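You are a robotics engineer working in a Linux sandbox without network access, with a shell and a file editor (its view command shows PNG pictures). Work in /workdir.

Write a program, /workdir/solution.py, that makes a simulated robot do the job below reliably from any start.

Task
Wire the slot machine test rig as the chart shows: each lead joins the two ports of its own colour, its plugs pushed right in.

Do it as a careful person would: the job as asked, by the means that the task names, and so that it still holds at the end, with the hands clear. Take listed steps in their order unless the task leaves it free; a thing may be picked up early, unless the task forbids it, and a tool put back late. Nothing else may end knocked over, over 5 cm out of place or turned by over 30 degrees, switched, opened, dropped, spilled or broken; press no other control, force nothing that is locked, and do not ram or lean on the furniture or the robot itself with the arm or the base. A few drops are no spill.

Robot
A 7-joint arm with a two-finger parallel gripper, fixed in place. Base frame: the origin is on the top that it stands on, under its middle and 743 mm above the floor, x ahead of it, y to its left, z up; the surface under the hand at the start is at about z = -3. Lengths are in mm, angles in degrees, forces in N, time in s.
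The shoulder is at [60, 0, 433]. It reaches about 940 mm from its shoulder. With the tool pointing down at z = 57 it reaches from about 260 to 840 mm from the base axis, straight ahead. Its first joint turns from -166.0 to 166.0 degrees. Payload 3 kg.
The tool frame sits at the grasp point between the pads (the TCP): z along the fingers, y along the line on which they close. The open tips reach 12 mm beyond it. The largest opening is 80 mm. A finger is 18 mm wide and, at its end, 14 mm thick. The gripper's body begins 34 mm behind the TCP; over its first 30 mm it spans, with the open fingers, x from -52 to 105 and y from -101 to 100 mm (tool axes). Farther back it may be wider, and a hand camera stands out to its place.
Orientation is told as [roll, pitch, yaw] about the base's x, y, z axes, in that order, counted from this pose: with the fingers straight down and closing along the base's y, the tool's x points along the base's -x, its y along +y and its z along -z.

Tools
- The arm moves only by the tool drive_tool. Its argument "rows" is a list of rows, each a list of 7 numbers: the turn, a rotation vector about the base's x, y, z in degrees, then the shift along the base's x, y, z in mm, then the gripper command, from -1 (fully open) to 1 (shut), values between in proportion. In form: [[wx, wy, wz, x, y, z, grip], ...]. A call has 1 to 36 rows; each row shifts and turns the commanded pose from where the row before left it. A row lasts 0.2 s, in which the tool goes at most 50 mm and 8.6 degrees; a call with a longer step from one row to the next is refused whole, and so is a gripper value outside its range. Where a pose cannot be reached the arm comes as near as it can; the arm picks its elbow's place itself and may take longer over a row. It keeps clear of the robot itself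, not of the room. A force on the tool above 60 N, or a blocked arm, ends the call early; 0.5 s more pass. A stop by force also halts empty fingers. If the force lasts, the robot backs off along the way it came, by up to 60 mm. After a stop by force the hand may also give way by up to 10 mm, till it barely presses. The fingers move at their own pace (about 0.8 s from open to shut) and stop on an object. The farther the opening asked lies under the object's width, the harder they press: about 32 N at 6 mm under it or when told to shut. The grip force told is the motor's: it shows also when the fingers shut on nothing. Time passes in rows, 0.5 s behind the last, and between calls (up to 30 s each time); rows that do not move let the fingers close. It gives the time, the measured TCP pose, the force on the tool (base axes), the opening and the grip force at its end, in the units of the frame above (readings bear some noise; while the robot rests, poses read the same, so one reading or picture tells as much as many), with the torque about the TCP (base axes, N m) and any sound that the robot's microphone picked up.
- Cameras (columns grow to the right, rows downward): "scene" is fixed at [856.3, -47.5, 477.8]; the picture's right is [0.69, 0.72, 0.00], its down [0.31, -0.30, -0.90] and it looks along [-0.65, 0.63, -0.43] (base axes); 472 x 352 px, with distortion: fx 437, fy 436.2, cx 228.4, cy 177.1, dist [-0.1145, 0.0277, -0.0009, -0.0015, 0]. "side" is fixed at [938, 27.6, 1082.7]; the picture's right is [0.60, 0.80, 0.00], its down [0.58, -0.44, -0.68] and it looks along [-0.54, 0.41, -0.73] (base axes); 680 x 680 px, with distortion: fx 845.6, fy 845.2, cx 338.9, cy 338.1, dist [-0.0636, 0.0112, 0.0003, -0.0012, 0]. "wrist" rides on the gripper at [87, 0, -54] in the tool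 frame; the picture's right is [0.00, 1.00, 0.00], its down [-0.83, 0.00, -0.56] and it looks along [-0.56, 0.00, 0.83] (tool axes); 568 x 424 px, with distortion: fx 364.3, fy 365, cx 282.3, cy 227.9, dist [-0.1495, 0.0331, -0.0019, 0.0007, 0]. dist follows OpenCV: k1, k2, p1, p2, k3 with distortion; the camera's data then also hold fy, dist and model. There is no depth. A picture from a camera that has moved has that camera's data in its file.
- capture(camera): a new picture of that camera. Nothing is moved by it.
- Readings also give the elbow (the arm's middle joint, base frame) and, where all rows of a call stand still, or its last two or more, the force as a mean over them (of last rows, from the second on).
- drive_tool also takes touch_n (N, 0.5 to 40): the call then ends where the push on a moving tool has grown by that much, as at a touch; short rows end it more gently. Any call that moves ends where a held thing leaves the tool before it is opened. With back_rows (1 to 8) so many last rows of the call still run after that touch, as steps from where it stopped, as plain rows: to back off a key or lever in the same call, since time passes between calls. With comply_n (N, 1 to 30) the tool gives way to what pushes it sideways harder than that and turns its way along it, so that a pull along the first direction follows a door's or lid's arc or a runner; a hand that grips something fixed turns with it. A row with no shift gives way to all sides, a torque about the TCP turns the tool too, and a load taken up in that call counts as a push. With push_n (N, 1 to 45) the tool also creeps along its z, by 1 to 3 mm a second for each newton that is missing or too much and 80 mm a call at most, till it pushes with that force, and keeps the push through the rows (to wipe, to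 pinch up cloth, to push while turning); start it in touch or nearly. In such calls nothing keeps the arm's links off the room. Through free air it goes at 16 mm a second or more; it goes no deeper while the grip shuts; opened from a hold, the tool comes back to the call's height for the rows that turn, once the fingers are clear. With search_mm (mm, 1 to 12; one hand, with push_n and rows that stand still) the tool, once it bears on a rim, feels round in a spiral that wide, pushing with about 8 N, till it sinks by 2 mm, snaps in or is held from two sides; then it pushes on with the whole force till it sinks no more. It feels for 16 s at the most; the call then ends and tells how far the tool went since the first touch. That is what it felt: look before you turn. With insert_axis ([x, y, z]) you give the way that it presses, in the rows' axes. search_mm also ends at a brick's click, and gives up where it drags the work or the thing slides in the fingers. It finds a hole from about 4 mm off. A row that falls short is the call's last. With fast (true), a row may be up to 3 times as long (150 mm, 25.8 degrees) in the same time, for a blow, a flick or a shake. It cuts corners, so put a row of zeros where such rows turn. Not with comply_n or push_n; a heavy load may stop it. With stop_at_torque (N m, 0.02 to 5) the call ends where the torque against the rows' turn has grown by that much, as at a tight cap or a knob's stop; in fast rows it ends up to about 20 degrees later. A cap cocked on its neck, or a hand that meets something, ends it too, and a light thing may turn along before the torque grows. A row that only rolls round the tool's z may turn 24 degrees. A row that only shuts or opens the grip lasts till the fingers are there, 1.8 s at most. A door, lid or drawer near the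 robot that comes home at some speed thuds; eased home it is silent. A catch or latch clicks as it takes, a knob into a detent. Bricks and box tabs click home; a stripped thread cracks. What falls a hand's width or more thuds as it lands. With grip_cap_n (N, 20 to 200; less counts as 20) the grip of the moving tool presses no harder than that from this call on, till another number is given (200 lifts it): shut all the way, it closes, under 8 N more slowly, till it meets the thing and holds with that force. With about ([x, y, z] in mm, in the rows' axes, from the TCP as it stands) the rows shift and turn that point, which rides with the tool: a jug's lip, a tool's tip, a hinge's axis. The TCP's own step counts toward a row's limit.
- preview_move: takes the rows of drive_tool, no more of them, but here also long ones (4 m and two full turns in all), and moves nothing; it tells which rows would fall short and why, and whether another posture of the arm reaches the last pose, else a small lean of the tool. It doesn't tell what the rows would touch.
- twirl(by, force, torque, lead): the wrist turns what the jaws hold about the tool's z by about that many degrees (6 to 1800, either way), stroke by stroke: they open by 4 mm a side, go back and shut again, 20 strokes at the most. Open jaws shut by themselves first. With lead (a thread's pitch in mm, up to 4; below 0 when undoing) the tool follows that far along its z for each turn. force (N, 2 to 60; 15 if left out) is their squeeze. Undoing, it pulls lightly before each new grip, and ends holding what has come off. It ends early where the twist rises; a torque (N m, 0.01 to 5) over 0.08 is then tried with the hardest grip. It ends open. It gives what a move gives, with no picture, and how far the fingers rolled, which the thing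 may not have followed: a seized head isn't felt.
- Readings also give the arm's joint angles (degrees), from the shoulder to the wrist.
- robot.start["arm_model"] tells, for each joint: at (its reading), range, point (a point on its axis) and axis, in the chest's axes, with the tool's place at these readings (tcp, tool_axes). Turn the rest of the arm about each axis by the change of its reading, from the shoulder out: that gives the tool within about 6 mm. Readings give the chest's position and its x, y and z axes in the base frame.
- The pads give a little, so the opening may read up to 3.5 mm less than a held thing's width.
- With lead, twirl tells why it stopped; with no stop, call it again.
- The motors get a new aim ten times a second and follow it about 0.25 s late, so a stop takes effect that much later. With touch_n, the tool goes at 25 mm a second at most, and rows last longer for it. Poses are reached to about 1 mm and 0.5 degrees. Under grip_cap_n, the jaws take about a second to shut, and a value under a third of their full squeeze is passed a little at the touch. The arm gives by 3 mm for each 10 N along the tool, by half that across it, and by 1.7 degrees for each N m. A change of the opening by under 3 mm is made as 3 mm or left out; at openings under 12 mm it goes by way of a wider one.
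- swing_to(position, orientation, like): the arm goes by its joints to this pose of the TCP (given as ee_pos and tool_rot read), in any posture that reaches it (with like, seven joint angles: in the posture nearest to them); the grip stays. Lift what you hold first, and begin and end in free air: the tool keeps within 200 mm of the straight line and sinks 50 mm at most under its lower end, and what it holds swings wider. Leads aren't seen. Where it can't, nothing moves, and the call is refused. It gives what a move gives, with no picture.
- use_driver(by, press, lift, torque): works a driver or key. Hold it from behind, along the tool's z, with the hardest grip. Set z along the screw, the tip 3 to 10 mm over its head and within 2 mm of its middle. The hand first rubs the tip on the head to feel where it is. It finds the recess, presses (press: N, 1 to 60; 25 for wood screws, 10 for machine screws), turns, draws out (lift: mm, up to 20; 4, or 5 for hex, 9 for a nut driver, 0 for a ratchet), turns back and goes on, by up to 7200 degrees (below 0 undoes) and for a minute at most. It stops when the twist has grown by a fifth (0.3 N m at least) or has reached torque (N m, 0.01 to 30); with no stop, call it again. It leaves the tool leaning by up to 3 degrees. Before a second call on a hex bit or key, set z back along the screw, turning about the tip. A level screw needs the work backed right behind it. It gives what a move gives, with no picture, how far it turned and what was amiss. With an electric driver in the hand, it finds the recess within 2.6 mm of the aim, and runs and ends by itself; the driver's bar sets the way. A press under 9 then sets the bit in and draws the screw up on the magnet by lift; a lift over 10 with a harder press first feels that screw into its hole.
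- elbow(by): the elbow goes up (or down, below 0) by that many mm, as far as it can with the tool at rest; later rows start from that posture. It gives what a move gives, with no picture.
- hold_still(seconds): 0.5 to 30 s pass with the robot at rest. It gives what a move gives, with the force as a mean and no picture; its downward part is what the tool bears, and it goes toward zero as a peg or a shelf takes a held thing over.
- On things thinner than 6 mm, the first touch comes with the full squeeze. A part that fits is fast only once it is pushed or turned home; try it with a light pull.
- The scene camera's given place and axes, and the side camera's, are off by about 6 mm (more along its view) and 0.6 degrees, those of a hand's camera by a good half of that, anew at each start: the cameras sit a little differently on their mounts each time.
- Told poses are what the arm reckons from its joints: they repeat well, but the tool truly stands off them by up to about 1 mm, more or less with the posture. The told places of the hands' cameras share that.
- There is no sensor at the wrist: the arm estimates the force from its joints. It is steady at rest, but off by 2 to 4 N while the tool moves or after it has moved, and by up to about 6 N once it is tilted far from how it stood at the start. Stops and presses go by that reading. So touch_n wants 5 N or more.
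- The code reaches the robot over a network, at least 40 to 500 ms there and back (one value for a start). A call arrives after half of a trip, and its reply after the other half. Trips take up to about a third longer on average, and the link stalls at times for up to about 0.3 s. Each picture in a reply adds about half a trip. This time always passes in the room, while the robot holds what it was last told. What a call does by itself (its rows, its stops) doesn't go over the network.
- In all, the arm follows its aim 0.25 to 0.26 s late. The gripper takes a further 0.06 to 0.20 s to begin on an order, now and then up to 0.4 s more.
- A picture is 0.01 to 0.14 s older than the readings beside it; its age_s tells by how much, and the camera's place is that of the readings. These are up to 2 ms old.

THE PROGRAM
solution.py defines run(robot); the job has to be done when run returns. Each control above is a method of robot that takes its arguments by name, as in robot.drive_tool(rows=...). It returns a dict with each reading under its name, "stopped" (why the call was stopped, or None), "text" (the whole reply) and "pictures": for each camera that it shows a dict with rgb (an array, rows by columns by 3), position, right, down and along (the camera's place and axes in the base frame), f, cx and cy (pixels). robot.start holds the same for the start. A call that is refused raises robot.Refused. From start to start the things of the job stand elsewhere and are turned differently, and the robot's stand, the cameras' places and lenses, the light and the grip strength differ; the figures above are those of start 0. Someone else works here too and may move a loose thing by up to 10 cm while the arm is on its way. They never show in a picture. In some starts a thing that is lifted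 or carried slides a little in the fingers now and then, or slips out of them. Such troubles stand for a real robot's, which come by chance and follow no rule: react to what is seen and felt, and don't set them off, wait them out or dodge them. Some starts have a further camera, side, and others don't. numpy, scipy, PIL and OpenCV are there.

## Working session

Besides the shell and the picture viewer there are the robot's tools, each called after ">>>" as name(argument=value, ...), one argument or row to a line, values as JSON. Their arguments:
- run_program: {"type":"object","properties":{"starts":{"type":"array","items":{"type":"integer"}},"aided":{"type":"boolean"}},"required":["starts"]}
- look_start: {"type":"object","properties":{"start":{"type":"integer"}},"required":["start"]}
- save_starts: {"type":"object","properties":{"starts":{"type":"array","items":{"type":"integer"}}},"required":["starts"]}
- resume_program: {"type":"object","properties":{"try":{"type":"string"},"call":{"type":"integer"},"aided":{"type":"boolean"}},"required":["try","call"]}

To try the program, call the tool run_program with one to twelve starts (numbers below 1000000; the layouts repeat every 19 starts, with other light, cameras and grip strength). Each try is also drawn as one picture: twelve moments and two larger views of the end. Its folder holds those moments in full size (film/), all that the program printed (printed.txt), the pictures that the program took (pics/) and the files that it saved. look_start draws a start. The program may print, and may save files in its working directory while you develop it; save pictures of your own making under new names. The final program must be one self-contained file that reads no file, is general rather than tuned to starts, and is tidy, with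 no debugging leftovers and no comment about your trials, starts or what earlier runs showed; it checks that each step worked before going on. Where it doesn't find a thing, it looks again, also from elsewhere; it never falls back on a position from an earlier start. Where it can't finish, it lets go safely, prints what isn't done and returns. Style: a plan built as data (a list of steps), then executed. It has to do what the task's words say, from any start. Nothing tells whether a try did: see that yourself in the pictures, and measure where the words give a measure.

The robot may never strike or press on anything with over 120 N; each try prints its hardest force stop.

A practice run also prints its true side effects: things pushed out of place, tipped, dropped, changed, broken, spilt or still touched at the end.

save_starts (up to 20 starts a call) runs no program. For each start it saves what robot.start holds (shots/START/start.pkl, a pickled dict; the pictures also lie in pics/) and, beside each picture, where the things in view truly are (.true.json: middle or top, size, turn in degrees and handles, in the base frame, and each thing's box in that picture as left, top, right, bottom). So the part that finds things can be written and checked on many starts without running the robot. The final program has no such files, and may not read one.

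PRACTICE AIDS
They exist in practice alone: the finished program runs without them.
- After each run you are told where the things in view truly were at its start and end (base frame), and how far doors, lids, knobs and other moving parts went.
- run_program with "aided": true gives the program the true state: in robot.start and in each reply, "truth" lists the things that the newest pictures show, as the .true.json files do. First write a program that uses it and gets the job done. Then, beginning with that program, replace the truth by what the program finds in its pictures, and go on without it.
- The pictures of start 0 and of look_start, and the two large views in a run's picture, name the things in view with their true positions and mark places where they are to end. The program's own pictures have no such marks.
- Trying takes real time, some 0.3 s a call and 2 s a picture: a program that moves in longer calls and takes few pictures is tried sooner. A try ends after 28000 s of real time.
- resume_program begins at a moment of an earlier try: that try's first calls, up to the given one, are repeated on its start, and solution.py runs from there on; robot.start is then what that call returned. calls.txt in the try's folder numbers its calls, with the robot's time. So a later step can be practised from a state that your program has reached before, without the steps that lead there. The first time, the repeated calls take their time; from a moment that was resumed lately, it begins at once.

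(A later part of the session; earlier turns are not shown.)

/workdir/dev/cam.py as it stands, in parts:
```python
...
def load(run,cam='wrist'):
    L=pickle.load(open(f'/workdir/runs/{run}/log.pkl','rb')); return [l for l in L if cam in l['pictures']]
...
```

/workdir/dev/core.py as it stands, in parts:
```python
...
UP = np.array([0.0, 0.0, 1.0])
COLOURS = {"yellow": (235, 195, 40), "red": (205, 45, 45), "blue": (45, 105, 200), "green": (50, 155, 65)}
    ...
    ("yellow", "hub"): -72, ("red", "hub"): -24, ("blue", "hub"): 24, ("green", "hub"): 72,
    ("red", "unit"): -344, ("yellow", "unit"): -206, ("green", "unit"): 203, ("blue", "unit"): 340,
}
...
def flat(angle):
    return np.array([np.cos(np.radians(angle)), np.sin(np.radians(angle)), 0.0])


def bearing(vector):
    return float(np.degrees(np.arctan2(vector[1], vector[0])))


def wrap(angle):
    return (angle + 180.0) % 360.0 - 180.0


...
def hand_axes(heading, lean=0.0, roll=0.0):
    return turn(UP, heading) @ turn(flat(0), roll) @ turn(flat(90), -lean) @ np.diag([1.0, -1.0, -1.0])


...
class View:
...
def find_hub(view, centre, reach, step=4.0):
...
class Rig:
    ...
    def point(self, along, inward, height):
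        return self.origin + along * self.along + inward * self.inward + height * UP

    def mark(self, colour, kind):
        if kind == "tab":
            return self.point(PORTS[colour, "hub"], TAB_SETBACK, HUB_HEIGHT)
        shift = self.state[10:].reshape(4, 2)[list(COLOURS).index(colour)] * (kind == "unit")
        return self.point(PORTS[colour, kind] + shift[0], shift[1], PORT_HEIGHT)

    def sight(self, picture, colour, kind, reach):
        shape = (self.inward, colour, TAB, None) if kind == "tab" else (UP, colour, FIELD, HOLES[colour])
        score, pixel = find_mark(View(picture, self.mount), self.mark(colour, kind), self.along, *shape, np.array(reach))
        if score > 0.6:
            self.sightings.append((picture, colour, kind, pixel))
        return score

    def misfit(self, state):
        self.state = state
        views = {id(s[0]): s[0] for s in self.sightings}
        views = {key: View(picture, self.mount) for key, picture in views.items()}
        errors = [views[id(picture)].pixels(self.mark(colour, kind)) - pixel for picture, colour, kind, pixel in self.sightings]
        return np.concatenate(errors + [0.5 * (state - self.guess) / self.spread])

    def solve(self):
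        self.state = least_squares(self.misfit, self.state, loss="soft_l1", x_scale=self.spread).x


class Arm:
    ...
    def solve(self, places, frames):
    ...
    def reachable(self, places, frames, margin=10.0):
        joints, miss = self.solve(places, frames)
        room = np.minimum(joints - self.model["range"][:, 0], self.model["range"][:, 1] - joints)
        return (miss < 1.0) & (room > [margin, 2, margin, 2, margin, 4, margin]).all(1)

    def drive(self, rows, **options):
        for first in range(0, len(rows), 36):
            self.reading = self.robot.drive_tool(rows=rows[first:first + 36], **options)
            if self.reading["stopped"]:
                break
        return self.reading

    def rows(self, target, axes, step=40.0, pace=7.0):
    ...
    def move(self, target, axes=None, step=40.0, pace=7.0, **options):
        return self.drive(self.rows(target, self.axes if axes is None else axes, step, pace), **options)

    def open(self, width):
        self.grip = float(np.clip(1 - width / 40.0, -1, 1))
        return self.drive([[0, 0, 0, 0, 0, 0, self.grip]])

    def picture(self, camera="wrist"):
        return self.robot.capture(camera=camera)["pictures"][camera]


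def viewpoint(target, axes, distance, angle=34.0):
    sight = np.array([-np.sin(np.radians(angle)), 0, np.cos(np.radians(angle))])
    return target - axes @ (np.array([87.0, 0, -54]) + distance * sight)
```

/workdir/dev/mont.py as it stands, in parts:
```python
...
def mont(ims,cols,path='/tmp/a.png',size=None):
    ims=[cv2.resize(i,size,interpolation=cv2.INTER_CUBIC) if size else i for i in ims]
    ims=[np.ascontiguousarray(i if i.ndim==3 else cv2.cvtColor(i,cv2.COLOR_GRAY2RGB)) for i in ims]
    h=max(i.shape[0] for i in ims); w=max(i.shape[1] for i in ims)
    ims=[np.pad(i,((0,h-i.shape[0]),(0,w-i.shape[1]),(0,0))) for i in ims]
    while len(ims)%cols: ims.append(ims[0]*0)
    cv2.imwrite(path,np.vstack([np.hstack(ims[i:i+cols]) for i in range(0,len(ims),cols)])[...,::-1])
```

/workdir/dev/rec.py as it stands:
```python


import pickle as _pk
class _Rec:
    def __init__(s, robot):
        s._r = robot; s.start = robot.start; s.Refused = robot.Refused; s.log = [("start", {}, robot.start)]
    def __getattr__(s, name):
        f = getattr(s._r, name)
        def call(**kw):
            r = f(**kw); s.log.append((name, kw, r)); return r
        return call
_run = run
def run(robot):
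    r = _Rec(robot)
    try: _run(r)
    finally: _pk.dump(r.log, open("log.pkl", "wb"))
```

View /tmp/a.png

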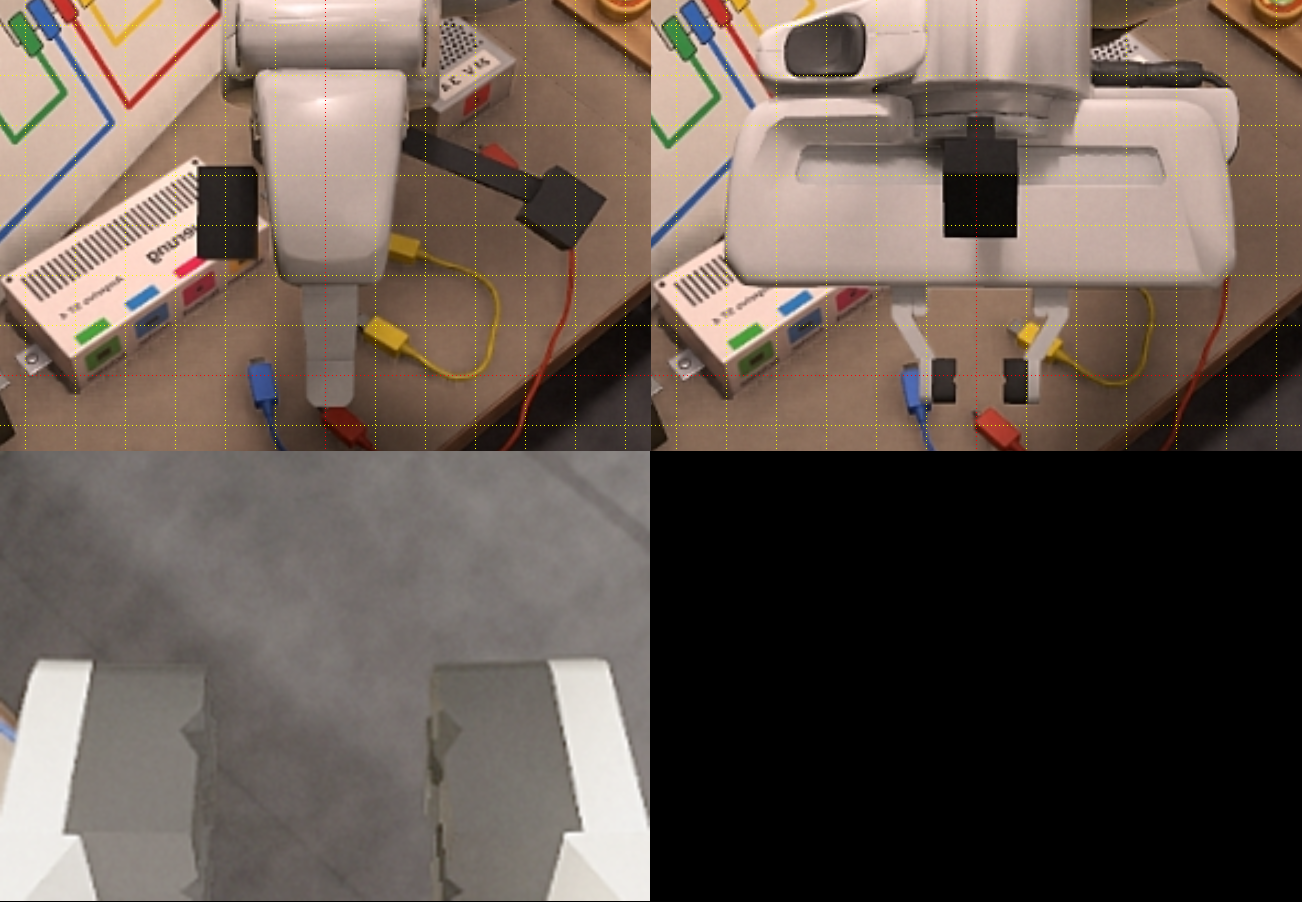

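```bash
cd /workdir; cat > dev/surv.py <<'EOF'
def survey(robot):
    arm=Arm(robot); S=arm.shoulder
    hits=find_hub(View(robot.start['pictures']['scene']),[250,0],700)
    arm.move([*arm.pos[:2],380])
    g=hits[0][1]; az=bearing(g-S); r=max(320,np.linalg.norm((g-S)[:2])-110)
    arm.move(S*[1,1,0]+flat(az)*r+380*UP,hand_axes(az+180))
    hits=find_hub(View(arm.picture()),g,350)
    rig=Rig(*hits[0][1:]); s0=hits[0][0]
    arm.move(rig.point(0,-110,340),hand_axes(rig.heading,20))
    ax=hand_axes(rig.heading,40); arm.move(viewpoint(rig.point(0,20,50),ax,300,25),ax); p=arm.picture()
    hits=find_hub(View(p),rig.point(0,50,0),220,2.)
    print('hub',round(s0,2),round(hits[0][0],2),(hits[0][1]-rig.origin).round(),wrap(hits[0][2]-rig.heading))
    rig=Rig(*hits[0][1:])
    sc=[round(rig.sight(p,c,'tab',(16,12)),2) for c in COLOURS]; rig.solve(); print(sc,end=' ')
    for k,(dh,lean,d,ang) in enumerate([(0,55,220,25),(-35,45,220,22),(0,5,200,20),(50,45,220,22)]):
        for f in (1,.6,.3,0):
            ax=hand_axes(rig.heading+dh*f,lean); t=viewpoint(rig.point(0,0,45),ax,d,ang)
            if arm.reachable([t],[ax])[0]: break
        arm.move(t,ax); p=arm.picture()
        sc=[round(rig.sight(p,c,kind,(12,8)),2) for kind in (('tab','hub') if lean>30 else ('tab',)) for c in COLOURS]
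        rig.solve()
        print(k,f,min(sc),arm.reading['stopped'],end=' | ')
    print('\nmount',rig.mount.round(2),rig.origin.round(1),round(rig.heading,2),'rms',rig.misfit(rig.state)[:-18].std().round(2))
    return arm,rig
def true_plugs(robot,rig):
    T={}
    for t in robot.start['truth']:
        if 'plug' in t['name']:
            h=t['yaw']+90; c=t['name'].split()[0]; nose={'red':9,'blue':8}.get(c,12)
            T.setdefault(c,[]).append((np.array(t['centre'])+flat(h)*(13-nose)/2,h,nose))
    for c in T: T[c].sort(key=lambda q:abs((q[0]-rig.origin)@rig.along))
    return T
EOF
cat > dev/e4.py <<'EOF'
def run(robot):
    arm,rig=survey(robot); T=true_plugs(robot,rig); n=rig.inward; u=rig.along
    def say(tag,r,port):
        d=np.array(r['ee_pos'])-port; f=np.array(r['wrist_force'])
        extra=[l for l in r['text'].split('\n') if l.split(':')[0] not in ('clock','ee_pos','tool_rot','wrist_force','torque','gripper_width','gripper_force','joint angles','elbow','chest position','chest axes',"joints allow a turn about the tool's z of")]
        print(tag,r['clock'],'pos',np.round([d@u,d@n,d[2]],1),'F',np.round([f@u,f@n,f[2]],1),'w',r['gripper_width'],r['gripper_force'],[e[:230] for e in extra])
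    for c in ('green','red'):
        P,h,nose=T[c][0]; ax=hand_axes(h,30); g=P-3*flat(h); g[2]=rig.origin[2]+15.8
        arm.move([*arm.pos[:2],110]); arm.move(g+60*UP,ax); arm.open(36); arm.picture()
        arm.move(g+12*UP,ax); arm.move(g,ax,step=5); say('down',arm.reading,g); arm.open(0); say('shut',arm.reading,g); arm.picture()
        hz=arm.pos[2]-rig.origin[2]-7
        arm.move(arm.pos+30*UP,step=15); ax=hand_axes(rig.heading,30); port=rig.mark(c,'hub')-(20+nose)*n+hz*UP
        arm.move(port-15*n,ax,step=25); say('pre',arm.reading,port); arm.picture()
        for du,dz in ((0,0),(1,0),(0,1),(-2,0),(0,-2)):
            o=du*u+dz*UP
            arm.move(port-4*n+o,ax); arm.move(port-3*n+o,ax); say(f'at {du} {dz}',arm.reading,port)
            say('  touch',arm.move(port+o+(nose+3)*n,ax,step=1.5,touch_n=7),port)
            if (du,dz)==(0,0): arm.picture()
            if du<0 or dz<0 or (du,dz)==(0,0):
                say('  search',arm.drive([[0,0,0,0,0,0,1]]*2,push_n=25,search_mm=4,insert_axis=n.tolist()),port)
            if (du,dz)==(0,0): arm.picture()
            say('  back',arm.move(arm.pos-(nose+14)*n,step=3),port)
        arm.picture(); arm.move(port-3*n,ax); say('final',arm.drive([[0,0,0,0,0,0,1]]*2,push_n=44,search_mm=4,insert_axis=n.tolist()),port); arm.picture()
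        say('open',arm.open(30),port); arm.move(arm.pos+40*UP-40*n); arm.picture()
EOF
cat dev/core.py dev/surv.py dev/e4.py dev/rec.py > solution.py
```

```text
(no output)
```

>>> run_program(
  starts=[9],
  aided=true,
)

```text
start 9: the program ran to its end; ended at 180 s after 100 calls; force stops 0; side effects: none; picture: runs/006_start9/film.png
truly, at the start (base frame, mm): red lead middle [190.0, -470.0, -1.0]; red plug middle [348.0, -461.0, 6.0], turned -15.0 degrees; red plug middle [91.0, -299.0, 6.0], turned -7.0 degrees; yellow lead middle [209.0, -426.0, 1.0]; yellow plug middle [278.0, -406.0, 6.0], turned -24.0 degrees; yellow plug middle [221.0, -334.0, 6.0], turned -40.0 degrees; green lead middle [544.0, -493.0, 1.0]; green plug middle [509.0, -429.0, 6.0], turned -2.0 degrees; green plug middle [623.0, -434.0, 6.0], turned -62.0 degrees; blue lead middle [538.0, -529.0, 1.0]; blue plug middle [387.0, -398.0, 6.0], turned 18.0 degrees; blue plug middle [720.0, -488.0, 6.0], turned -27.0 degrees
truly, at the end (base frame, mm): red lead middle [226.0, -405.0, 10.0]; red plug middle [390.0, -320.0, 30.0], turned -11.0 degrees; red plug middle [91.0, -299.0, 6.0], turned -5.0 degrees; yellow lead middle [209.0, -425.0, 1.0]; yellow plug middle [279.0, -405.0, 6.0], turned -24.0 degrees; yellow plug middle [221.0, -334.0, 6.0], turned -40.0 degrees; green lead middle [503.0, -422.0, 11.0]; green plug middle [484.0, -337.0, 29.0], turned -12.0 degrees; green plug middle [606.0, -429.0, 6.0], turned -104.0 degrees; blue lead middle [538.0, -529.0, 1.0]; blue plug middle [387.0, -398.0, 6.0], turned 18.0 degrees; blue plug middle [720.0, -488.0, 6.0], turned -27.0 degrees; wiring chart middle [407.0, -39.0, 131.0], turned -27.0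 degrees
eld from two sides; the commanded pose is now the measured one']
  back 122.3 pos [  1.  -17.4  -0.2] F [-0.1  1.   1.4] w 17.9 56.1 []
at 1 0 124.5 pos [ 0.3 -2.9  0.1] F [-0.8 -1.2  0.7] w 17.9 55.4 []
  touch 126.9 pos [ 0.6  2.5 -0.4] F [-3.7 -0.7  1.2] w 17.9 56.3 ["stopped in row 8: the force on the tool changed by as much as was asked; the commanded pose now lies on the row's line, as far along as the tool got"]
  back 129.3 pos [  0.5 -20.6  -0.2] F [-2.   1.  -0.3] w 17.9 56.1 []
at 0 1 131.3 pos [ 0.2 -2.4  1. ] F [-2.6 -0.5 -0.1] w 17.9 56.0 []
  touch 132.9 pos [ 0.6  1.3 -0.1] F [-2.2 -1.3 -4.4] w 17.9 56.2 ["stopped in row 5: the force on the tool changed by as much as was asked; the commanded pose now lies on the row's line, as far along as the tool got"]
  back 135.3 pos [ -0.2 -22.4   1.1] F [-3.   0.2 -1.7] w 17.9 56.1 []
at -2 0 137.3 pos [-2.2 -3.  -0.6] F [-1.3 -1.  -1.1] w 17.9 56.1 []
  touch 139.4 pos [ 0.1  1.3 -0.1] F [ 3.5 -3.9 -2.1] w 17.9 55.3 ["stopped in row 7: the force on the tool changed by as much as was asked; the commanded pose now lies on the row's line, as far along as the tool got"]
  search 145.4 pos [0.9 6.3 0.7] F [-0.5 -3.9 -1. ] w 17.9 55.7 ['mean force: [-1.27, -13.06, -0.46]', 'the tool went since the first touch: [1.7, 4.7, 0.7]', 'stopped in row 2: it sank and bears again, or is held from two sides; the commanded pose is now the measured one']
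  back 147.8 pos [  0.6 -16.4   0.5] F [-0.4 -1.2 -1.1] w 17.9 55.5 []
at 0 -2 149.8 pos [-0.2 -4.2 -2.1] F [-0.9 -2.4 -0.6] w 17.9 56.3 []
  touch 152.1 pos [ 0.6  2.2 -0.3] F [-1.1 -3.6  2.8] w 17.9 56.2 ["stopped in row 8: the force on the tool changed by as much as was asked; the commanded pose now lies on the row's line, as far along as the tool got"]
  search 164.6 pos [1.4 6.8 2.2] F [ 0.7 -2.7 -1.1] w 17.9 56.2 ['mean force: [-3.6, -11.48, 0.89]', 'the tool went since the first touch: [1.6, 3.9, 2.3]', 'stopped in row 2: it sank and bears again, or is held from two sides; the commanded pose is now the measured one']
  back 167.0 pos [  0.6 -15.3   1.9] F [-0.3 -1.5 -0.9] w 17.9 56.4 []
final 176.7 pos [ 0.7 10.7  0.7] F [0.5 1.5 0.4] w 17.9 56.5 ['mean force: [-3.77, -10.9, 0.17]', 'the tool went since the first touch: [2.0, 7.6, 0.8]', 'heard: snap', 'stopped in row 2: it sank and bears again, or is held from two sides; the commanded pose is now the measured one']
open 178.3 pos [0.3 9.4 0.8] F [-0.6 -0.7 -0.2] w 30.0 0.1 ['mean force: [-0.38, -0.16, -0.08]']
```

```bash
cd /workdir; sed -e 's/; the commanded pose[^]]*//' -e 's/the force on the tool changed by as much as was asked/touch/' runs/006_start9/printed.txt | head -36 | cut -c1-250; cat > /tmp/v.py <<'EOF'
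import sys,pickle; sys.path.insert(0,'/workdir/dev')
from core import *; from mont import *
L=pickle.load(open('runs/006_start9/log.pkl','rb')); P=[r['pictures']['wrist']['rgb'] for n,k,r in L if n=='capture']
print(len(P))
mont([P[i][124:,134:434] for i in (6,7,8,9,10,12,13,16)],4,size=(450,450))
EOF
python3 /tmp/v.py
```

```text
hub 0.84 0.83 [ 1. -1.  0.] 0.0
[0.96, 0.97, 0.96, 0.97] 0 1 0.9 None | 1 1 0.85 None | 2 1 0.97 None | 3 1 0.73 None | 
mount [-0.9   0.05  4.18 -0.29  0.02 -0.35] [ 417.7 -306.3   -0.9] 438.62 rms 0.18
down 31.3 pos [-0.2 -0.1 -0.4] F [-0.  -1.8  0.7] w 35.8 0.0 []
shut 32.6 pos [-0.3  0.  -0.6] F [-0.2 -2.   0.9] w 18.1 56.3 ['mean force: [-0.52, -1.8, 0.9]']
pre 35.6 pos [ -0.4 -14.7   1. ] F [-1.  -0.6 -0.8] w 18.1 56.1 []
at 0 0 38.0 pos [ 0.6 -2.4  0. ] F [-1.2 -0.8 -0.6] w 17.9 55.6 []
  touch 40.2 pos [0.2 2.2 0.1] F [ 0.2 -1.4 -0.8] w 17.9 56.1 ["stopped in row 7: touch]
  search 46.1 pos [0.6 8.9 1. ] F [-0.7 -3.4 -0.3] w 17.9 55.3 ['mean force: [-2.66, -12.59, -1.34]', 'the tool went since the first touch: [1.3, 5.6, 1.1]', 'stopped in row 2: it sank and bears again, or is held from two sides]
  back 49.1 pos [  0.3 -17.    0.4] F [-0.3 -0.7  0.7] w 17.9 56.0 []
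at 1 0 51.1 pos [ 0.7 -2.6 -0.7] F [ 0.2 -0.7  0.3] w 17.9 55.7 []
  touch 53.7 pos [0.8 2.9 0.1] F [-0.5 -2.9 -1.1] w 17.9 56.2 ["stopped in row 9: touch]
  back 56.3 pos [ -0.1 -21.7  -0.5] F [-0.3  0.9 -0.4] w 17.9 55.7 []
at 0 1 58.2 pos [ 0.5 -2.8  0.5] F [-1.9 -1.9  0. ] w 17.9 55.6 []
  touch 60.4 pos [ 0.1  1.6 -0.3] F [-1.5 -1.8 -1.7] w 17.9 56.1 ["stopped in row 7: touch]
  back 63.0 pos [ -0.6 -24.    0.9] F [-1.7  0.6 -0.5] w 17.9 56.1 []
at -2 0 64.9 pos [-1.5 -2.4 -0.4] F [-1.1 -2.2 -1.1] w 17.9 56.0 []
  touch 66.8 pos [-2.1 -0.2  0.6] F [-1.4 -2.8 -2. ] w 17.9 56.2 ["stopped in row 5: touch]
  search 71.1 pos [-0.4  9.   1.1] F [-1.2 -4.1 -0.5] w 17.9 56.1 ['mean force: [-3.1, -11.63, -2.34]', 'the tool went since the first touch: [3.6, 8.6, 0.6]', 'stopped in row 2: it sank and bears again, or is held from two sides]
  back 73.7 pos [ -1.4 -17.1   0.6] F [-0.2  0.5 -1.1] w 17.9 56.0 []
at 0 -2 75.7 pos [-0.6 -3.7 -2.5] F [-1.8 -1.4 -1.1] w 17.9 55.7 []
  touch 78.3 pos [ 0.3  3.1 -1.1] F [-0.6 -3.7  2. ] w 17.9 56.0 ["stopped in row 9: touch]
  search 82.3 pos [ 0.3 12.9  0.5] F [ 1.2 -5.4  1.7] w 17.9 55.3 ['mean force: [-1.92, -12.76, -0.13]', 'the tool went since the first touch: [2.2, 9.8, 1.7]', 'heard: snap', 'stopped in row 2: it sank and bears again, or is held from two sides]
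  back 84.8 pos [ -0.1 -12.5   0.2] F [-1.1  0.9  0.1] w 17.9 55.9 ['heard: pop']
final 91.6 pos [ 0.2 13.1  0.8] F [-0.5 -1.9 -0.9] w 17.9 56.2 ['mean force: [-3.2, -13.06, -2.16]', 'the tool went since the first touch: [2.1, 9.9, 1.5]', 'heard: snap', 'stopped in row 2: it sank and bears again, or is held from two sides]
open 93.2 pos [ 0.2 13.   0.8] F [ 0.3 -1.5 -0.4] w 30.0 0.1 ['mean force: [-0.16, -1.45, -0.41]']
down 103.1 pos [0.1 1.1 0.2] F [-2.2 -0.7  1.1] w 36.0 0.0 []
shut 104.9 pos [0.2 1.  0.4] F [-2.2 -0.7  1.1] w 17.9 55.8 ['mean force: [-2.34, -0.32, 1.06]']
pre 108.3 pos [  0.1 -15.1  -0.3] F [-0.1 -0.5  0. ] w 17.9 55.6 []
at 0 0 110.8 pos [ 0.  -3.2  0.2] F [-0.6 -0.   0. ] w 17.9 55.8 []
  touch 113.2 pos [ 0.7  2.9 -0.1] F [-0.5 -1.5 -0.8] w 17.9 56.5 ["stopped in row 8: touch]
  search 119.5 pos [1.1 5.8 0.4] F [ 0.4 -2.1  0.5] w 17.9 56.3 ['mean force: [-2.56, -9.9, -1.43]', 'the tool went since the first touch: [1.1, 2.6, 0.4]', 'stopped in row 2: it sank and bears again, or is held from two sides]
  back 122.3 pos [  1.  -17.4  -0.2] F [-0.1  1.   1.4] w 17.9 56.1 []
at 1 0 124.5 pos [ 0.3 -2.9  0.1] F [-0.8 -1.2  0.7] w 17.9 55.4 []
  touch 126.9 pos [ 0.6  2.5 -0.4] F [-3.7 -0.7  1.2] w 17.9 56.3 ["stopped in row 8: touch]
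  back 129.3 pos [  0.5 -20.6  -0.2] F [-2.   1.  -0.3] w 17.9 56.1 []
22
```

View /tmp/a.png

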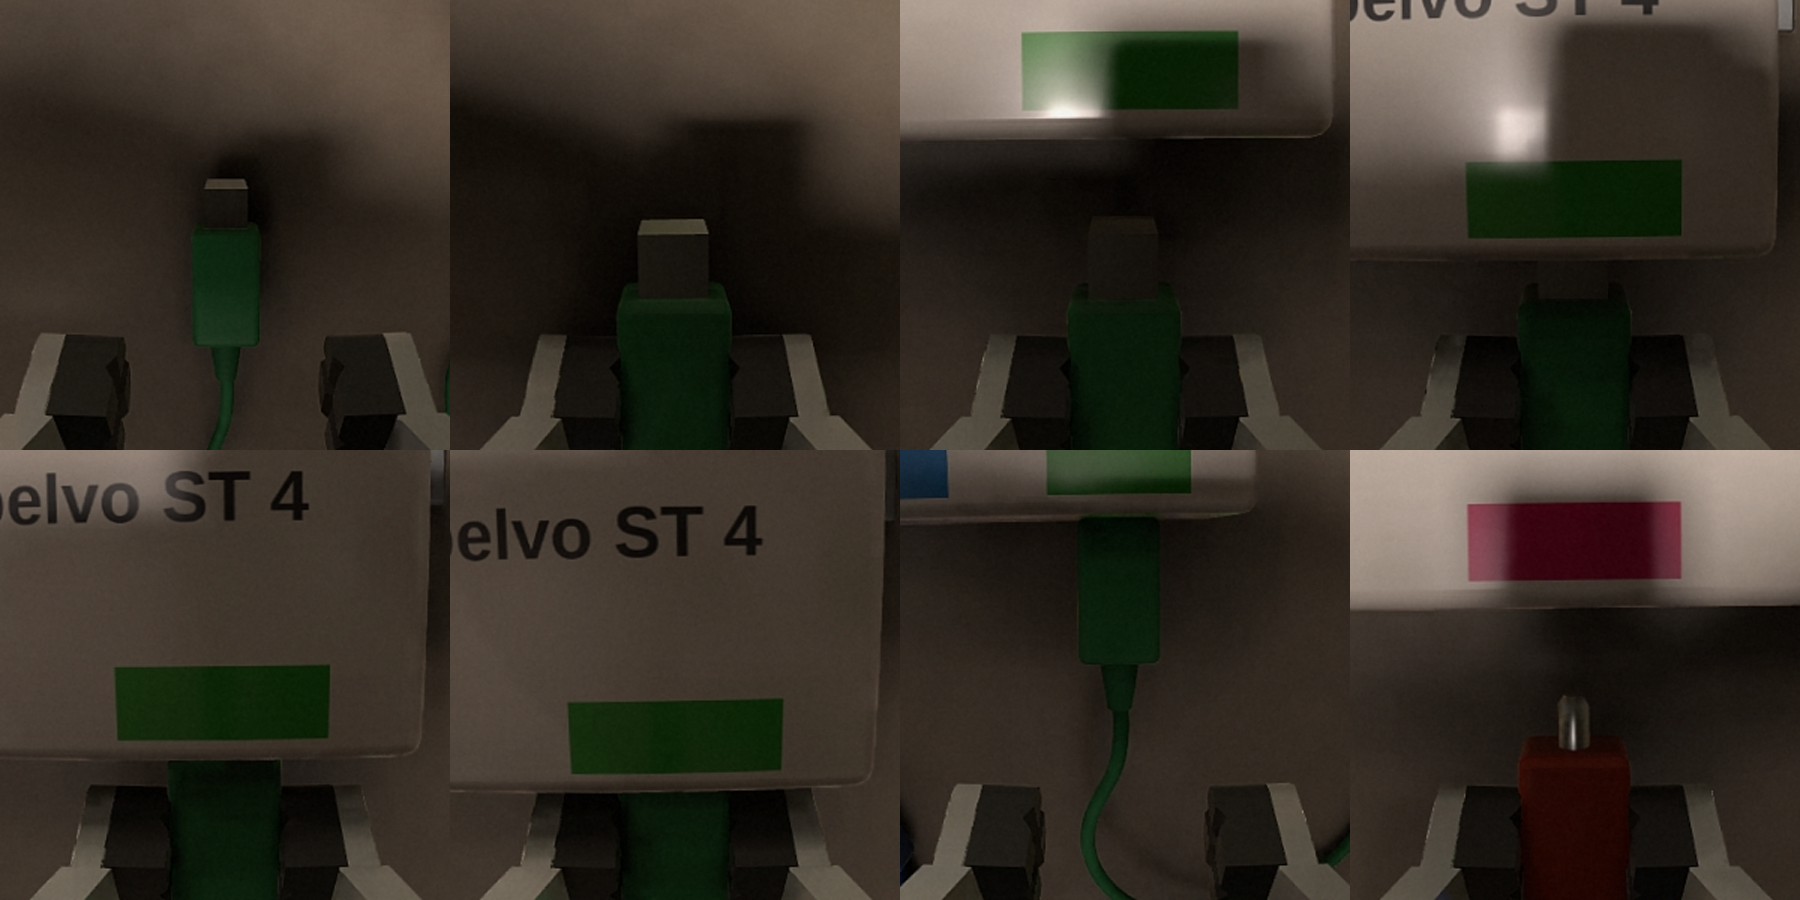

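```bash
cd /workdir; sed -i 's/("red", "unit"): -344, ("yellow", "unit"): -206, ("green", "unit"): 203, ("blue", "unit"): 340/("red", "unit"): -345, ("yellow", "unit"): -205, ("green", "unit"): 205, ("blue", "unit"): 345/' dev/core.py
cat > /tmp/r.py <<'EOF'
import sys,pickle,json,glob; sys.path.insert(0,'/workdir/dev')
from core import *
rigs={0:(123,465,193),1:(512,-92,102),2:(510,-194,90),3:(393,-315,78),4:(449,-256,86),5:(494,-194,90),6:(304,268,277),7:(409,-182,98),8:(380,-294,82),9:(418,-306,78.6),10:(485,-150,102),11:(452,-200,94),12:(485,-206,94),13:(267,445,170),14:(258,392,178),15:(438,-230,90),16:(441,-244,86),17:(475,-238,90),18:(450,-263,88)}
for i,(x,y,h) in rigs.items():
    class R: start=pickle.load(open(f'shots/{i}/start.pkl','rb'))
    a=Arm(R); rig=Rig(np.array([x,y,0.]),h); c='red' if i==6 else 'blue'
    pl=[t for f in glob.glob(f'shots/{i}/pics/*.true.json') for t in json.load(open(f))['things'] if t['name']==c+' plug']
    t=max(pl,key=lambda t:np.hypot(t['centre'][0]-60,t['centre'][1]))
    C=[(l,r) for r in range(0,34,2) for l in (20,10,0,-10,-20)]; s=-1 if i==6 else 1
    out=[]
    for P,hd in ((rig.mark(c,'unit')-22*rig.inward+9*UP,h),(np.array([*t['centre'][:2],17]),t['yaw']+90)):
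        ok=a.reachable([P]*len(C),[hand_axes(hd,l,-s*r) for l,r in C],0)
        ok2=a.reachable([P]*len(C),[hand_axes(hd,l,s*r) for l,r in C],0)
        if ok2.sum()>ok.sum(): ok=ok2
        out.append((round(np.hypot(P[0]-60,P[1])),{l:min([r for (ll,r),o in zip(C,ok) if o and ll==l],default=None) for l in (20,10,0,-10,-20)}.values()))
    print(i,'port',out[0][0],list(out[0][1]),'pick',out[1][0],list(out[1][1]))
EOF
python3 /tmp/r.py
```

```text
0 port 806 [18, 12, 10, 8, 6] pick 817 [14, 14, 18, None, None]
1 port 795 [14, 10, 6, 4, 2] pick 801 [18, 12, 10, 10, 10]
2 port 824 [28, 22, 16, 14, 14] pick 808 [20, 16, 12, 12, 12]
3 port 781 [10, 4, 0, 0, 0] pick 740 [8, 0, 0, 0, 0]
4 port 792 [14, 8, 4, 2, 0] pick 801 [26, 16, 10, 6, 4]
5 port 808 [20, 14, 10, 8, 6] pick 821 [20, 18, 18, 22, None]
6 port 671 [0, 0, 0, 0, 0] pick 636 [0, 0, 0, 0, 0]
7 port 711 [0, 0, 0, 0, 0] pick 711 [0, 0, 0, 0, None]
8 port 752 [0, 0, 0, 0, 0] pick 753 [8, 0, 0, 0, 0]
9 port 797 [16, 10, 6, 4, 2] pick 821 [28, 22, 18, 18, 18]
10 port 773 [8, 2, 0, 0, 0] pick 777 [4, 2, 2, 2, 4]
11 port 764 [4, 0, 0, 0, 0] pick 754 [22, 4, 0, 0, 0]
12 port 797 [18, 10, 6, 4, 2] pick 769 [4, 0, 0, 0, 0]
13 port 833 [30, 24, 20, 20, 20] pick 807 [12, 12, 12, 16, None]
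14 port 772 [6, 2, 0, 0, 0] pick 798 [0, 4, None, None, None]
15 port 766 [4, 0, 0, 0, 0] pick 804 [20, 14, 12, 10, 8]
16 port 780 [10, 4, 0, 0, 0] pick 722 [0, 0, 0, 0, 0]
17 port 803 [20, 14, 8, 6, 4] pick 785 [14, 8, 4, 2, 0]
18 port 792 [16, 10, 4, 2, 0] pick 803 [6, 8, 12, None, None]
```

```bash
cd /workdir; cat >> dev/surv.py <<'EOF'
def sayer(rig):
    n=rig.inward; u=rig.along; f_=open('say.txt','w')
    def say(tag,r,port):
        d=np.array(r['ee_pos'])-port; f=np.array(r.get('mean force',r['wrist_force']))
        print(tag,r['clock'],'pos',np.round([d@u,d@n,d[2]],1),'F',np.round([f@u,f@n,f[2]],1),'w',r['gripper_width'],r['gripper_force'],r.get('heard',''),(r['stopped'] or '')[11:60],'j4',r['joint angles'][3],file=f_,flush=True)
    return say
EOF
cat > dev/e5.py <<'EOF'
def run(robot):
    arm,rig=survey(robot); T=true_plugs(robot,rig); n=rig.inward; u=rig.along; say=sayer(rig)
    c='blue'; P,h,nose=T[c][1]
    arm.move([*arm.pos[:2],150])
    for dh,lean,roll in ((0,55,0),(-30,55,0),(-45,55,0),(-60,55,0),(-60,45,0)):
        ax=hand_axes(rig.heading+dh,lean,roll); t=viewpoint(rig.mark(c,'unit'),ax,220,12)
        if arm.reachable([t],[ax])[0]: break
    arm.move(t,ax); print(dh,lean,rig.sight(arm.picture(),c,'unit',(14,10))); rig.solve()
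    port=rig.mark(c,'unit')
    for phi in range(8,24):
        if arm.reachable([port-25*n+13*UP-3*u,P+10*UP],[hand_axes(rig.heading,0,-phi),hand_axes(h,0,-phi)]).all(): break
    phi+=1; print('phi',phi); s,co=np.sin(np.radians(phi)),np.cos(np.radians(phi))
    ax=hand_axes(h,0,-phi); side=flat(h-90); cvec=side*co+UP*s; f=ax[:,2]
    near=max(14*s,11.0-19.5*s); tip=P-7*flat(h)-9.5*side; tip[2]=rig.origin[2]+near
    g=tip+10*cvec-12*f
    arm.move([*arm.pos[:2],130]); arm.move(g+60*UP-30*side,ax); arm.open(30); arm.picture()
    g0=tip-2.5*side+15*cvec-12*f
    arm.move(g0+15*UP,ax); say('down',arm.move(g0,ax,step=4),g)
    arm.grip=1-24/40; say('half',arm.move(tip-1*side+12*cvec-12*f,ax),g); arm.grip=1; say('shut',arm.drive(arm.rows(g,ax)+[[0,0,0,0,0,0,1]]*3),g); arm.picture()
    off=ax.T@(np.array([*P[:2],rig.origin[2]+7])+flat(h)*(17+nose)-arm.pos)
    say('up',arm.move(arm.pos+30*UP,step=10),g); arm.picture()
    say('wait',robot.hold_still(seconds=8),g); arm.picture()
    ax=hand_axes(rig.heading,0,-phi); q=port-ax@off
    say('pre',arm.move(q-15*n,ax,step=20),q); arm.picture(); say('pre',arm.move(q-3*n,ax),q)
    say('touch',arm.move(q+(nose+8)*n,ax,step=2,touch_n=20),q); 
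    if 'snap' not in arm.reading['text']: say('push',arm.move(arm.pos+12*n,step=2,touch_n=40),q)
    arm.picture(); say('open',arm.open(30),q); arm.move(arm.pos+40*UP-40*n-10*u); arm.picture()
EOF
cat dev/core.py dev/surv.py dev/e5.py dev/rec.py > solution.py
```

```text
(no output)
```

>>> run_program(
  starts=[13,0],
  aided=true,
)

```text
start 13: the program ran to its end; ended at 55 s after 38 calls; force stops 0; side effects: none; picture: runs/007_start13/film.png
truly, at the start (base frame, mm): red lead middle [449.0, 292.0, -3.0]; red plug middle [308.0, 393.0, 3.0], turned 102.0 degrees; red plug middle [386.0, 137.0, 3.0], turned 122.0 degrees; yellow lead middle [391.0, 298.0, -1.0]; yellow plug middle [316.0, 337.0, 3.0], turned 98.0 degrees; yellow plug middle [326.0, 271.0, 3.0], turned 69.0 degrees; green lead middle [418.0, 543.0, -1.0]; green plug middle [344.0, 528.0, 3.0], turned 43.0 degrees; green plug middle [378.0, 631.0, 3.0], turned 60.0 degrees; blue lead middle [473.0, 513.0, -3.0]; blue plug middle [304.0, 451.0, 3.0], turned 48.0 degrees; blue plug middle [482.0, 688.0, 3.0], turned 48.0 degrees; wiring chart middle [-34.0, 463.0, 128.0], turned 90.0 degrees
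truly, at the end (base frame, mm): red lead middle [449.0, 292.0, -3.0]; red plug middle [308.0, 393.0, 3.0], turned 102.0 degrees; red plug middle [386.0, 137.0, 3.0], turned 122.0 degrees; yellow lead middle [391.0, 298.0, -1.0]; yellow plug middle [316.0, 337.0, 3.0], turned 98.0 degrees; yellow plug middle [326.0, 271.0, 3.0], turned 69.0 degrees; green lead middle [417.0, 544.0, -1.0]; green plug middle [344.0, 528.0, 3.0], turned 43.0 degrees; green plug middle [378.0, 632.0, 3.0], turned 61.0 degrees; blue lead middle [420.0, 608.0, 4.0]; blue plug middle [314.0, 462.0, 3.0], turned 81.0 degrees; blue plug middle [344.0, 778.0, 26.0], turned 81.0 degrees
hub 0.8 0.86 [3. 2. 0.] 0.0
[0.89, 0.93, 0.94, 0.9] 0 1 0.7 None | 1 1 0.62 None | 2 1 0.92 None | 3 1 0.69 None | 
mount [-1.4   0.19 -1.73 -0.01  0.05 -0.21] [268.9 441.1  -4.4] 170.22 rms 0.27
-45 55 0.9203351140022278
phi 18

start 0: the program ran to its end; ended at 70 s after 39 calls; force stops 4, the hardest at 151 N; side effects: none; picture: runs/007_start0/film.png
truly, at the start (base frame, mm): red lead middle [324.0, 370.0, -1.0]; red plug middle [188.0, 473.0, 4.0], turned 110.0 degrees; red plug middle [281.0, 183.0, 4.0], turned 131.0 degrees; yellow lead middle [324.0, 388.0, 2.0]; yellow plug middle [265.0, 459.0, 5.0], turned 80.0 degrees; yellow plug middle [255.0, 303.0, 4.0], turned 124.0 degrees; green lead middle [224.0, 620.0, 0.0]; green plug middle [147.0, 573.0, 4.0], turned 83.0 degrees; green plug middle [168.0, 652.0, 4.0], turned 120.0 degrees; blue lead middle [228.0, 687.0, -1.0]; blue plug middle [193.0, 532.0, 4.0], turned 98.0 degrees; blue plug middle [76.0, 817.0, 4.0], turned 75.0 degrees
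truly, at the end (base frame, mm): red lead middle [324.0, 370.0, -1.0]; red plug middle [188.0, 473.0, 4.0], turned 110.0 degrees; red plug middle [281.0, 183.0, 4.0], turned 131.0 degrees; yellow lead middle [324.0, 388.0, 2.0]; yellow plug middle [265.0, 459.0, 5.0], turned 80.0 degrees; yellow plug middle [255.0, 303.0, 4.0], turned 124.0 degrees; green lead middle [224.0, 620.0, 0.0]; green plug middle [147.0, 573.0, 4.0], turned 83.0 degrees; green plug middle [168.0, 652.0, 4.0], turned 120.0 degrees; blue lead middle [228.0, 687.0, -1.0]; blue plug middle [193.0, 532.0, 4.0], turned 98.0 degrees; blue plug middle [76.0, 817.0, 4.0], turned 75.0 degrees; wiring chart middle [-234.0, 546.0, 130.0], turned 105.0 degrees
hub 0.82 0.78 [-5. -2.  0.] 0.0
[0.94, 0.95, 0.94, 0.94] 0 1 0.9 None | 1 1 0.81 None | 2 1 0.98 None | 3 1 0.67 None | 
mount [ 2.2  -2.45 -7.77  0.45 -0.41 -0.23] [122.9 465.3  -3.3] 192.92 rms 0.14
-30 55 0.7383855581283569
phi 24
```

```bash
cd /workdir; cat runs/007_start13/say.txt runs/007_start0/say.txt; cat > /tmp/v.py <<'EOF'
import sys,pickle; sys.path.insert(0,'/workdir/dev')
from core import *; from mont import *
ims=[]
for s in (13,0):
    L=pickle.load(open(f'runs/007_start{s}/log.pkl','rb')); P=[r['pictures']['wrist']['rgb'] for n,k,r in L if n=='capture']
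    ims+=[np.uint8(255*(P[i][204:,174:394]/255.)**.7) for i in (8,9,10,11,13)]
mont(ims,5,size=(330,330))
EOF
python3 /tmp/v.py
```

```text
down 34.2 pos [ 2.7 -1.6  2. ] F [ 0.9 -0.3 -0.2] w 29.4 0.0   j4 48.6
half 35.5 pos [ 0.6 -0.8 -0.1] F [ 0.7 -1.  -0.4] w 23.5 0.0   j4 49.1
shut 36.8 pos [-0.1 -0.2 -0.1] F [ 0.2 -0.7  0.2] w 19.2 51.8   j4 50.0
up 38.1 pos [-0.3  0.3 29.5] F [ 0.1 -0.3 -1.2] w 19.2 51.4   j4 56.2
wait 46.8 pos [ 0.   0.8 29.6] F [ 0.2 -0.2 -1.5] w 19.2 51.0   j4 56.2
pre 49.2 pos [ -0.8 -14.3   0.9] F [-0.6 -0.4 -1.5] w 19.2 51.2   j4 27.0
pre 50.1 pos [ 0.3 -3.3 -0.3] F [-0.2 -1.  -0.3] w 19.2 51.0   j4 30.6
touch 52.7 pos [-0.4  9.1  0.1] F [ -0.7 -13.6  -1. ] w 18.9 51.6 snap  j4 37.8
open 54.1 pos [-0.4  9.1  0. ] F [-0.  -1.5 -0.9] w 30.0 0.0   j4 37.8
down 42.2 pos [-9.6  7.6 38.2] F [-0.3 -0.4  1.2] w 30.4 0.0  row 7: the force on the tool passed its limit at  j4 62.6
half 43.3 pos [-6.5  6.9 39.1] F [-0.9  0.1  0.8] w 40.3 0.0  row 1: the force on the tool passed its limit at  j4 61.5
shut 44.7 pos [-6.4  8.  34.2] F [-3.3  2.6 -0.8] w 0.0 0.0  row 3: the force on the tool passed its limit at  j4 57.9
up 46.8 pos [-4.9  6.6 65.1] F [-1.8  2.6 -0.2] w 0.0 0.0   j4 63.2
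wait 56.3 pos [-4.7  6.8 65.3] F [-1.7  2.6 -0.2] w 0.0 0.1   j4 63.1
pre 58.9 pos [  0.7 -15.3   0.8] F [-1.1  2.   2.6] w 0.0 0.1   j4 69.1
pre 60.6 pos [-0.5 -2.5 -0.8] F [-0.8  1.   1.1] w 0.0 0.0   j4 70.6
touch 63.5 pos [-0.2 16.2  0.3] F [-0.9  1.9  0.8] w 0.0 0.1   j4 72.4
push 65.8 pos [-0.2 28.2 -0. ] F [-1.8  2.   1.4] w 0.0 0.1   j4 73.4
open 67.9 pos [-0.2 28.2 -0. ] F [-1.9  2.   1.3] w 30.0 0.0   j4 73.4
```

View /tmp/a.png

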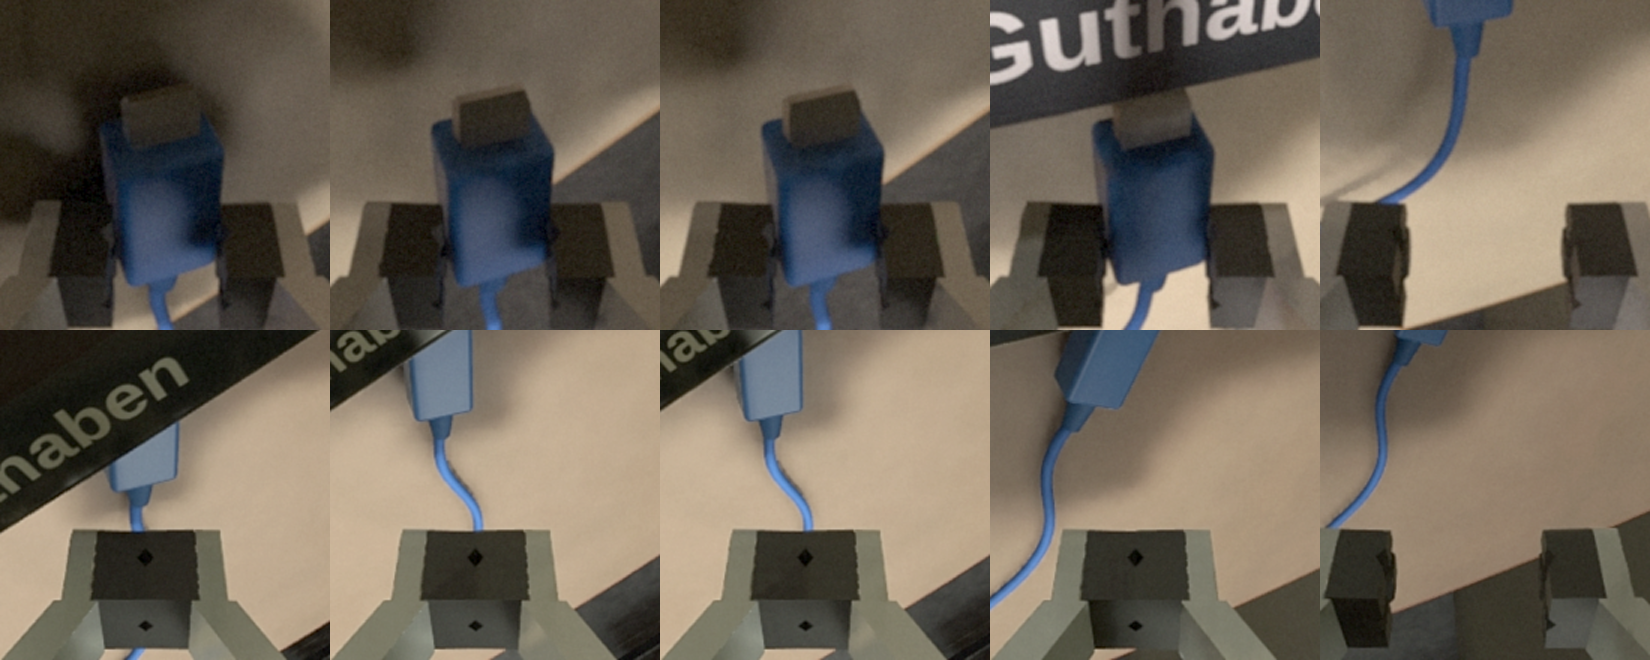

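```bash
cd /workdir; cat > dev/e6.py <<'EOF'
def run(robot):
    import sys; sys.stdout=open('say.txt','w')
    arm,rig=survey(robot); n=rig.inward; u=rig.along
    arm.move([*arm.pos[:2],170])
    ends=sorted((-1,1),key=lambda s:np.linalg.norm(rig.point(345*s,0,0)-arm.shoulder))
    for s in ends:
        for c in (('yellow','red') if s<0 else ('green','blue')):
            C=[(dh,lean,d) for dh in (0,20,40,60) for lean in (55,45) for d in (200,250)]
            A=[hand_axes(rig.heading-s*dh,lean) for dh,lean,d in C]; T=[viewpoint(rig.mark(c,'unit'),a,k[2],12) for a,k in zip(A,C)]
            i=int(np.argmax(arm.reachable(T,A))); arm.move(T[i],A[i]); print(c,C[i],(arm.pos-T[i]).round(),arm.reading['stopped'],round(rig.sight(arm.picture(),c,'unit',(14,10)),2)); rig.solve()
        arm.move([*arm.pos[:2],170])
    print('mount',rig.mount.round(2),rig.origin.round(1),round(rig.heading,2),'rms',rig.misfit(rig.state)[:-18].std().round(2),rig.state[10:].round(1))
    _pk.dump(rig.state,open('state.pkl','wb'))
    for uu in (270*ends[1],0,270*ends[0]):
        C=[(l,r) for r in (0,10,20) for l in (25,15)]; A=[hand_axes(rig.heading,l,-r*ends[1]) for l,r in C]; T=[viewpoint(rig.point(uu,-130,0),a,320,k[0]) for a,k in zip(A,C)]
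        i=int(np.argmax(arm.reachable(T,A))); arm.move(T[i],A[i]); print(uu,C[i],(arm.pos-T[i]).round(),arm.reading['stopped']); arm.picture()
    T={}
    for nm,k,r in robot.log:
        for t in r.get('truth',[]):
            if 'plug' in t['name']: T[tuple(t['centre'])]=t
    for t in sorted(T.values(),key=lambda t:np.hypot(t['centre'][0]-60,t['centre'][1])):
        P=np.array(t['centre']); h=t['yaw']+90
        C=[(dh,l,r) for dh in (0,wrap(rig.heading-h)) for l,r in ((30,0),(15,0),(0,12),(0,20))]; A=[hand_axes(h+dh,l,-r*ends[1]) for dh,l,r in C]; Tg=[P+UP*(80+r*1.5) for dh,l,r in C]
        i=int(np.argmax(arm.reachable(Tg,A))); arm.move(Tg[i],A[i]); print(t['name'],C[i],(arm.pos-Tg[i]).round(),arm.reading['stopped']); arm.picture()
    sys.stdout.flush()
EOF
cat dev/core.py dev/surv.py dev/e6.py dev/rec.py > solution.py
```

```text
(no output)
```

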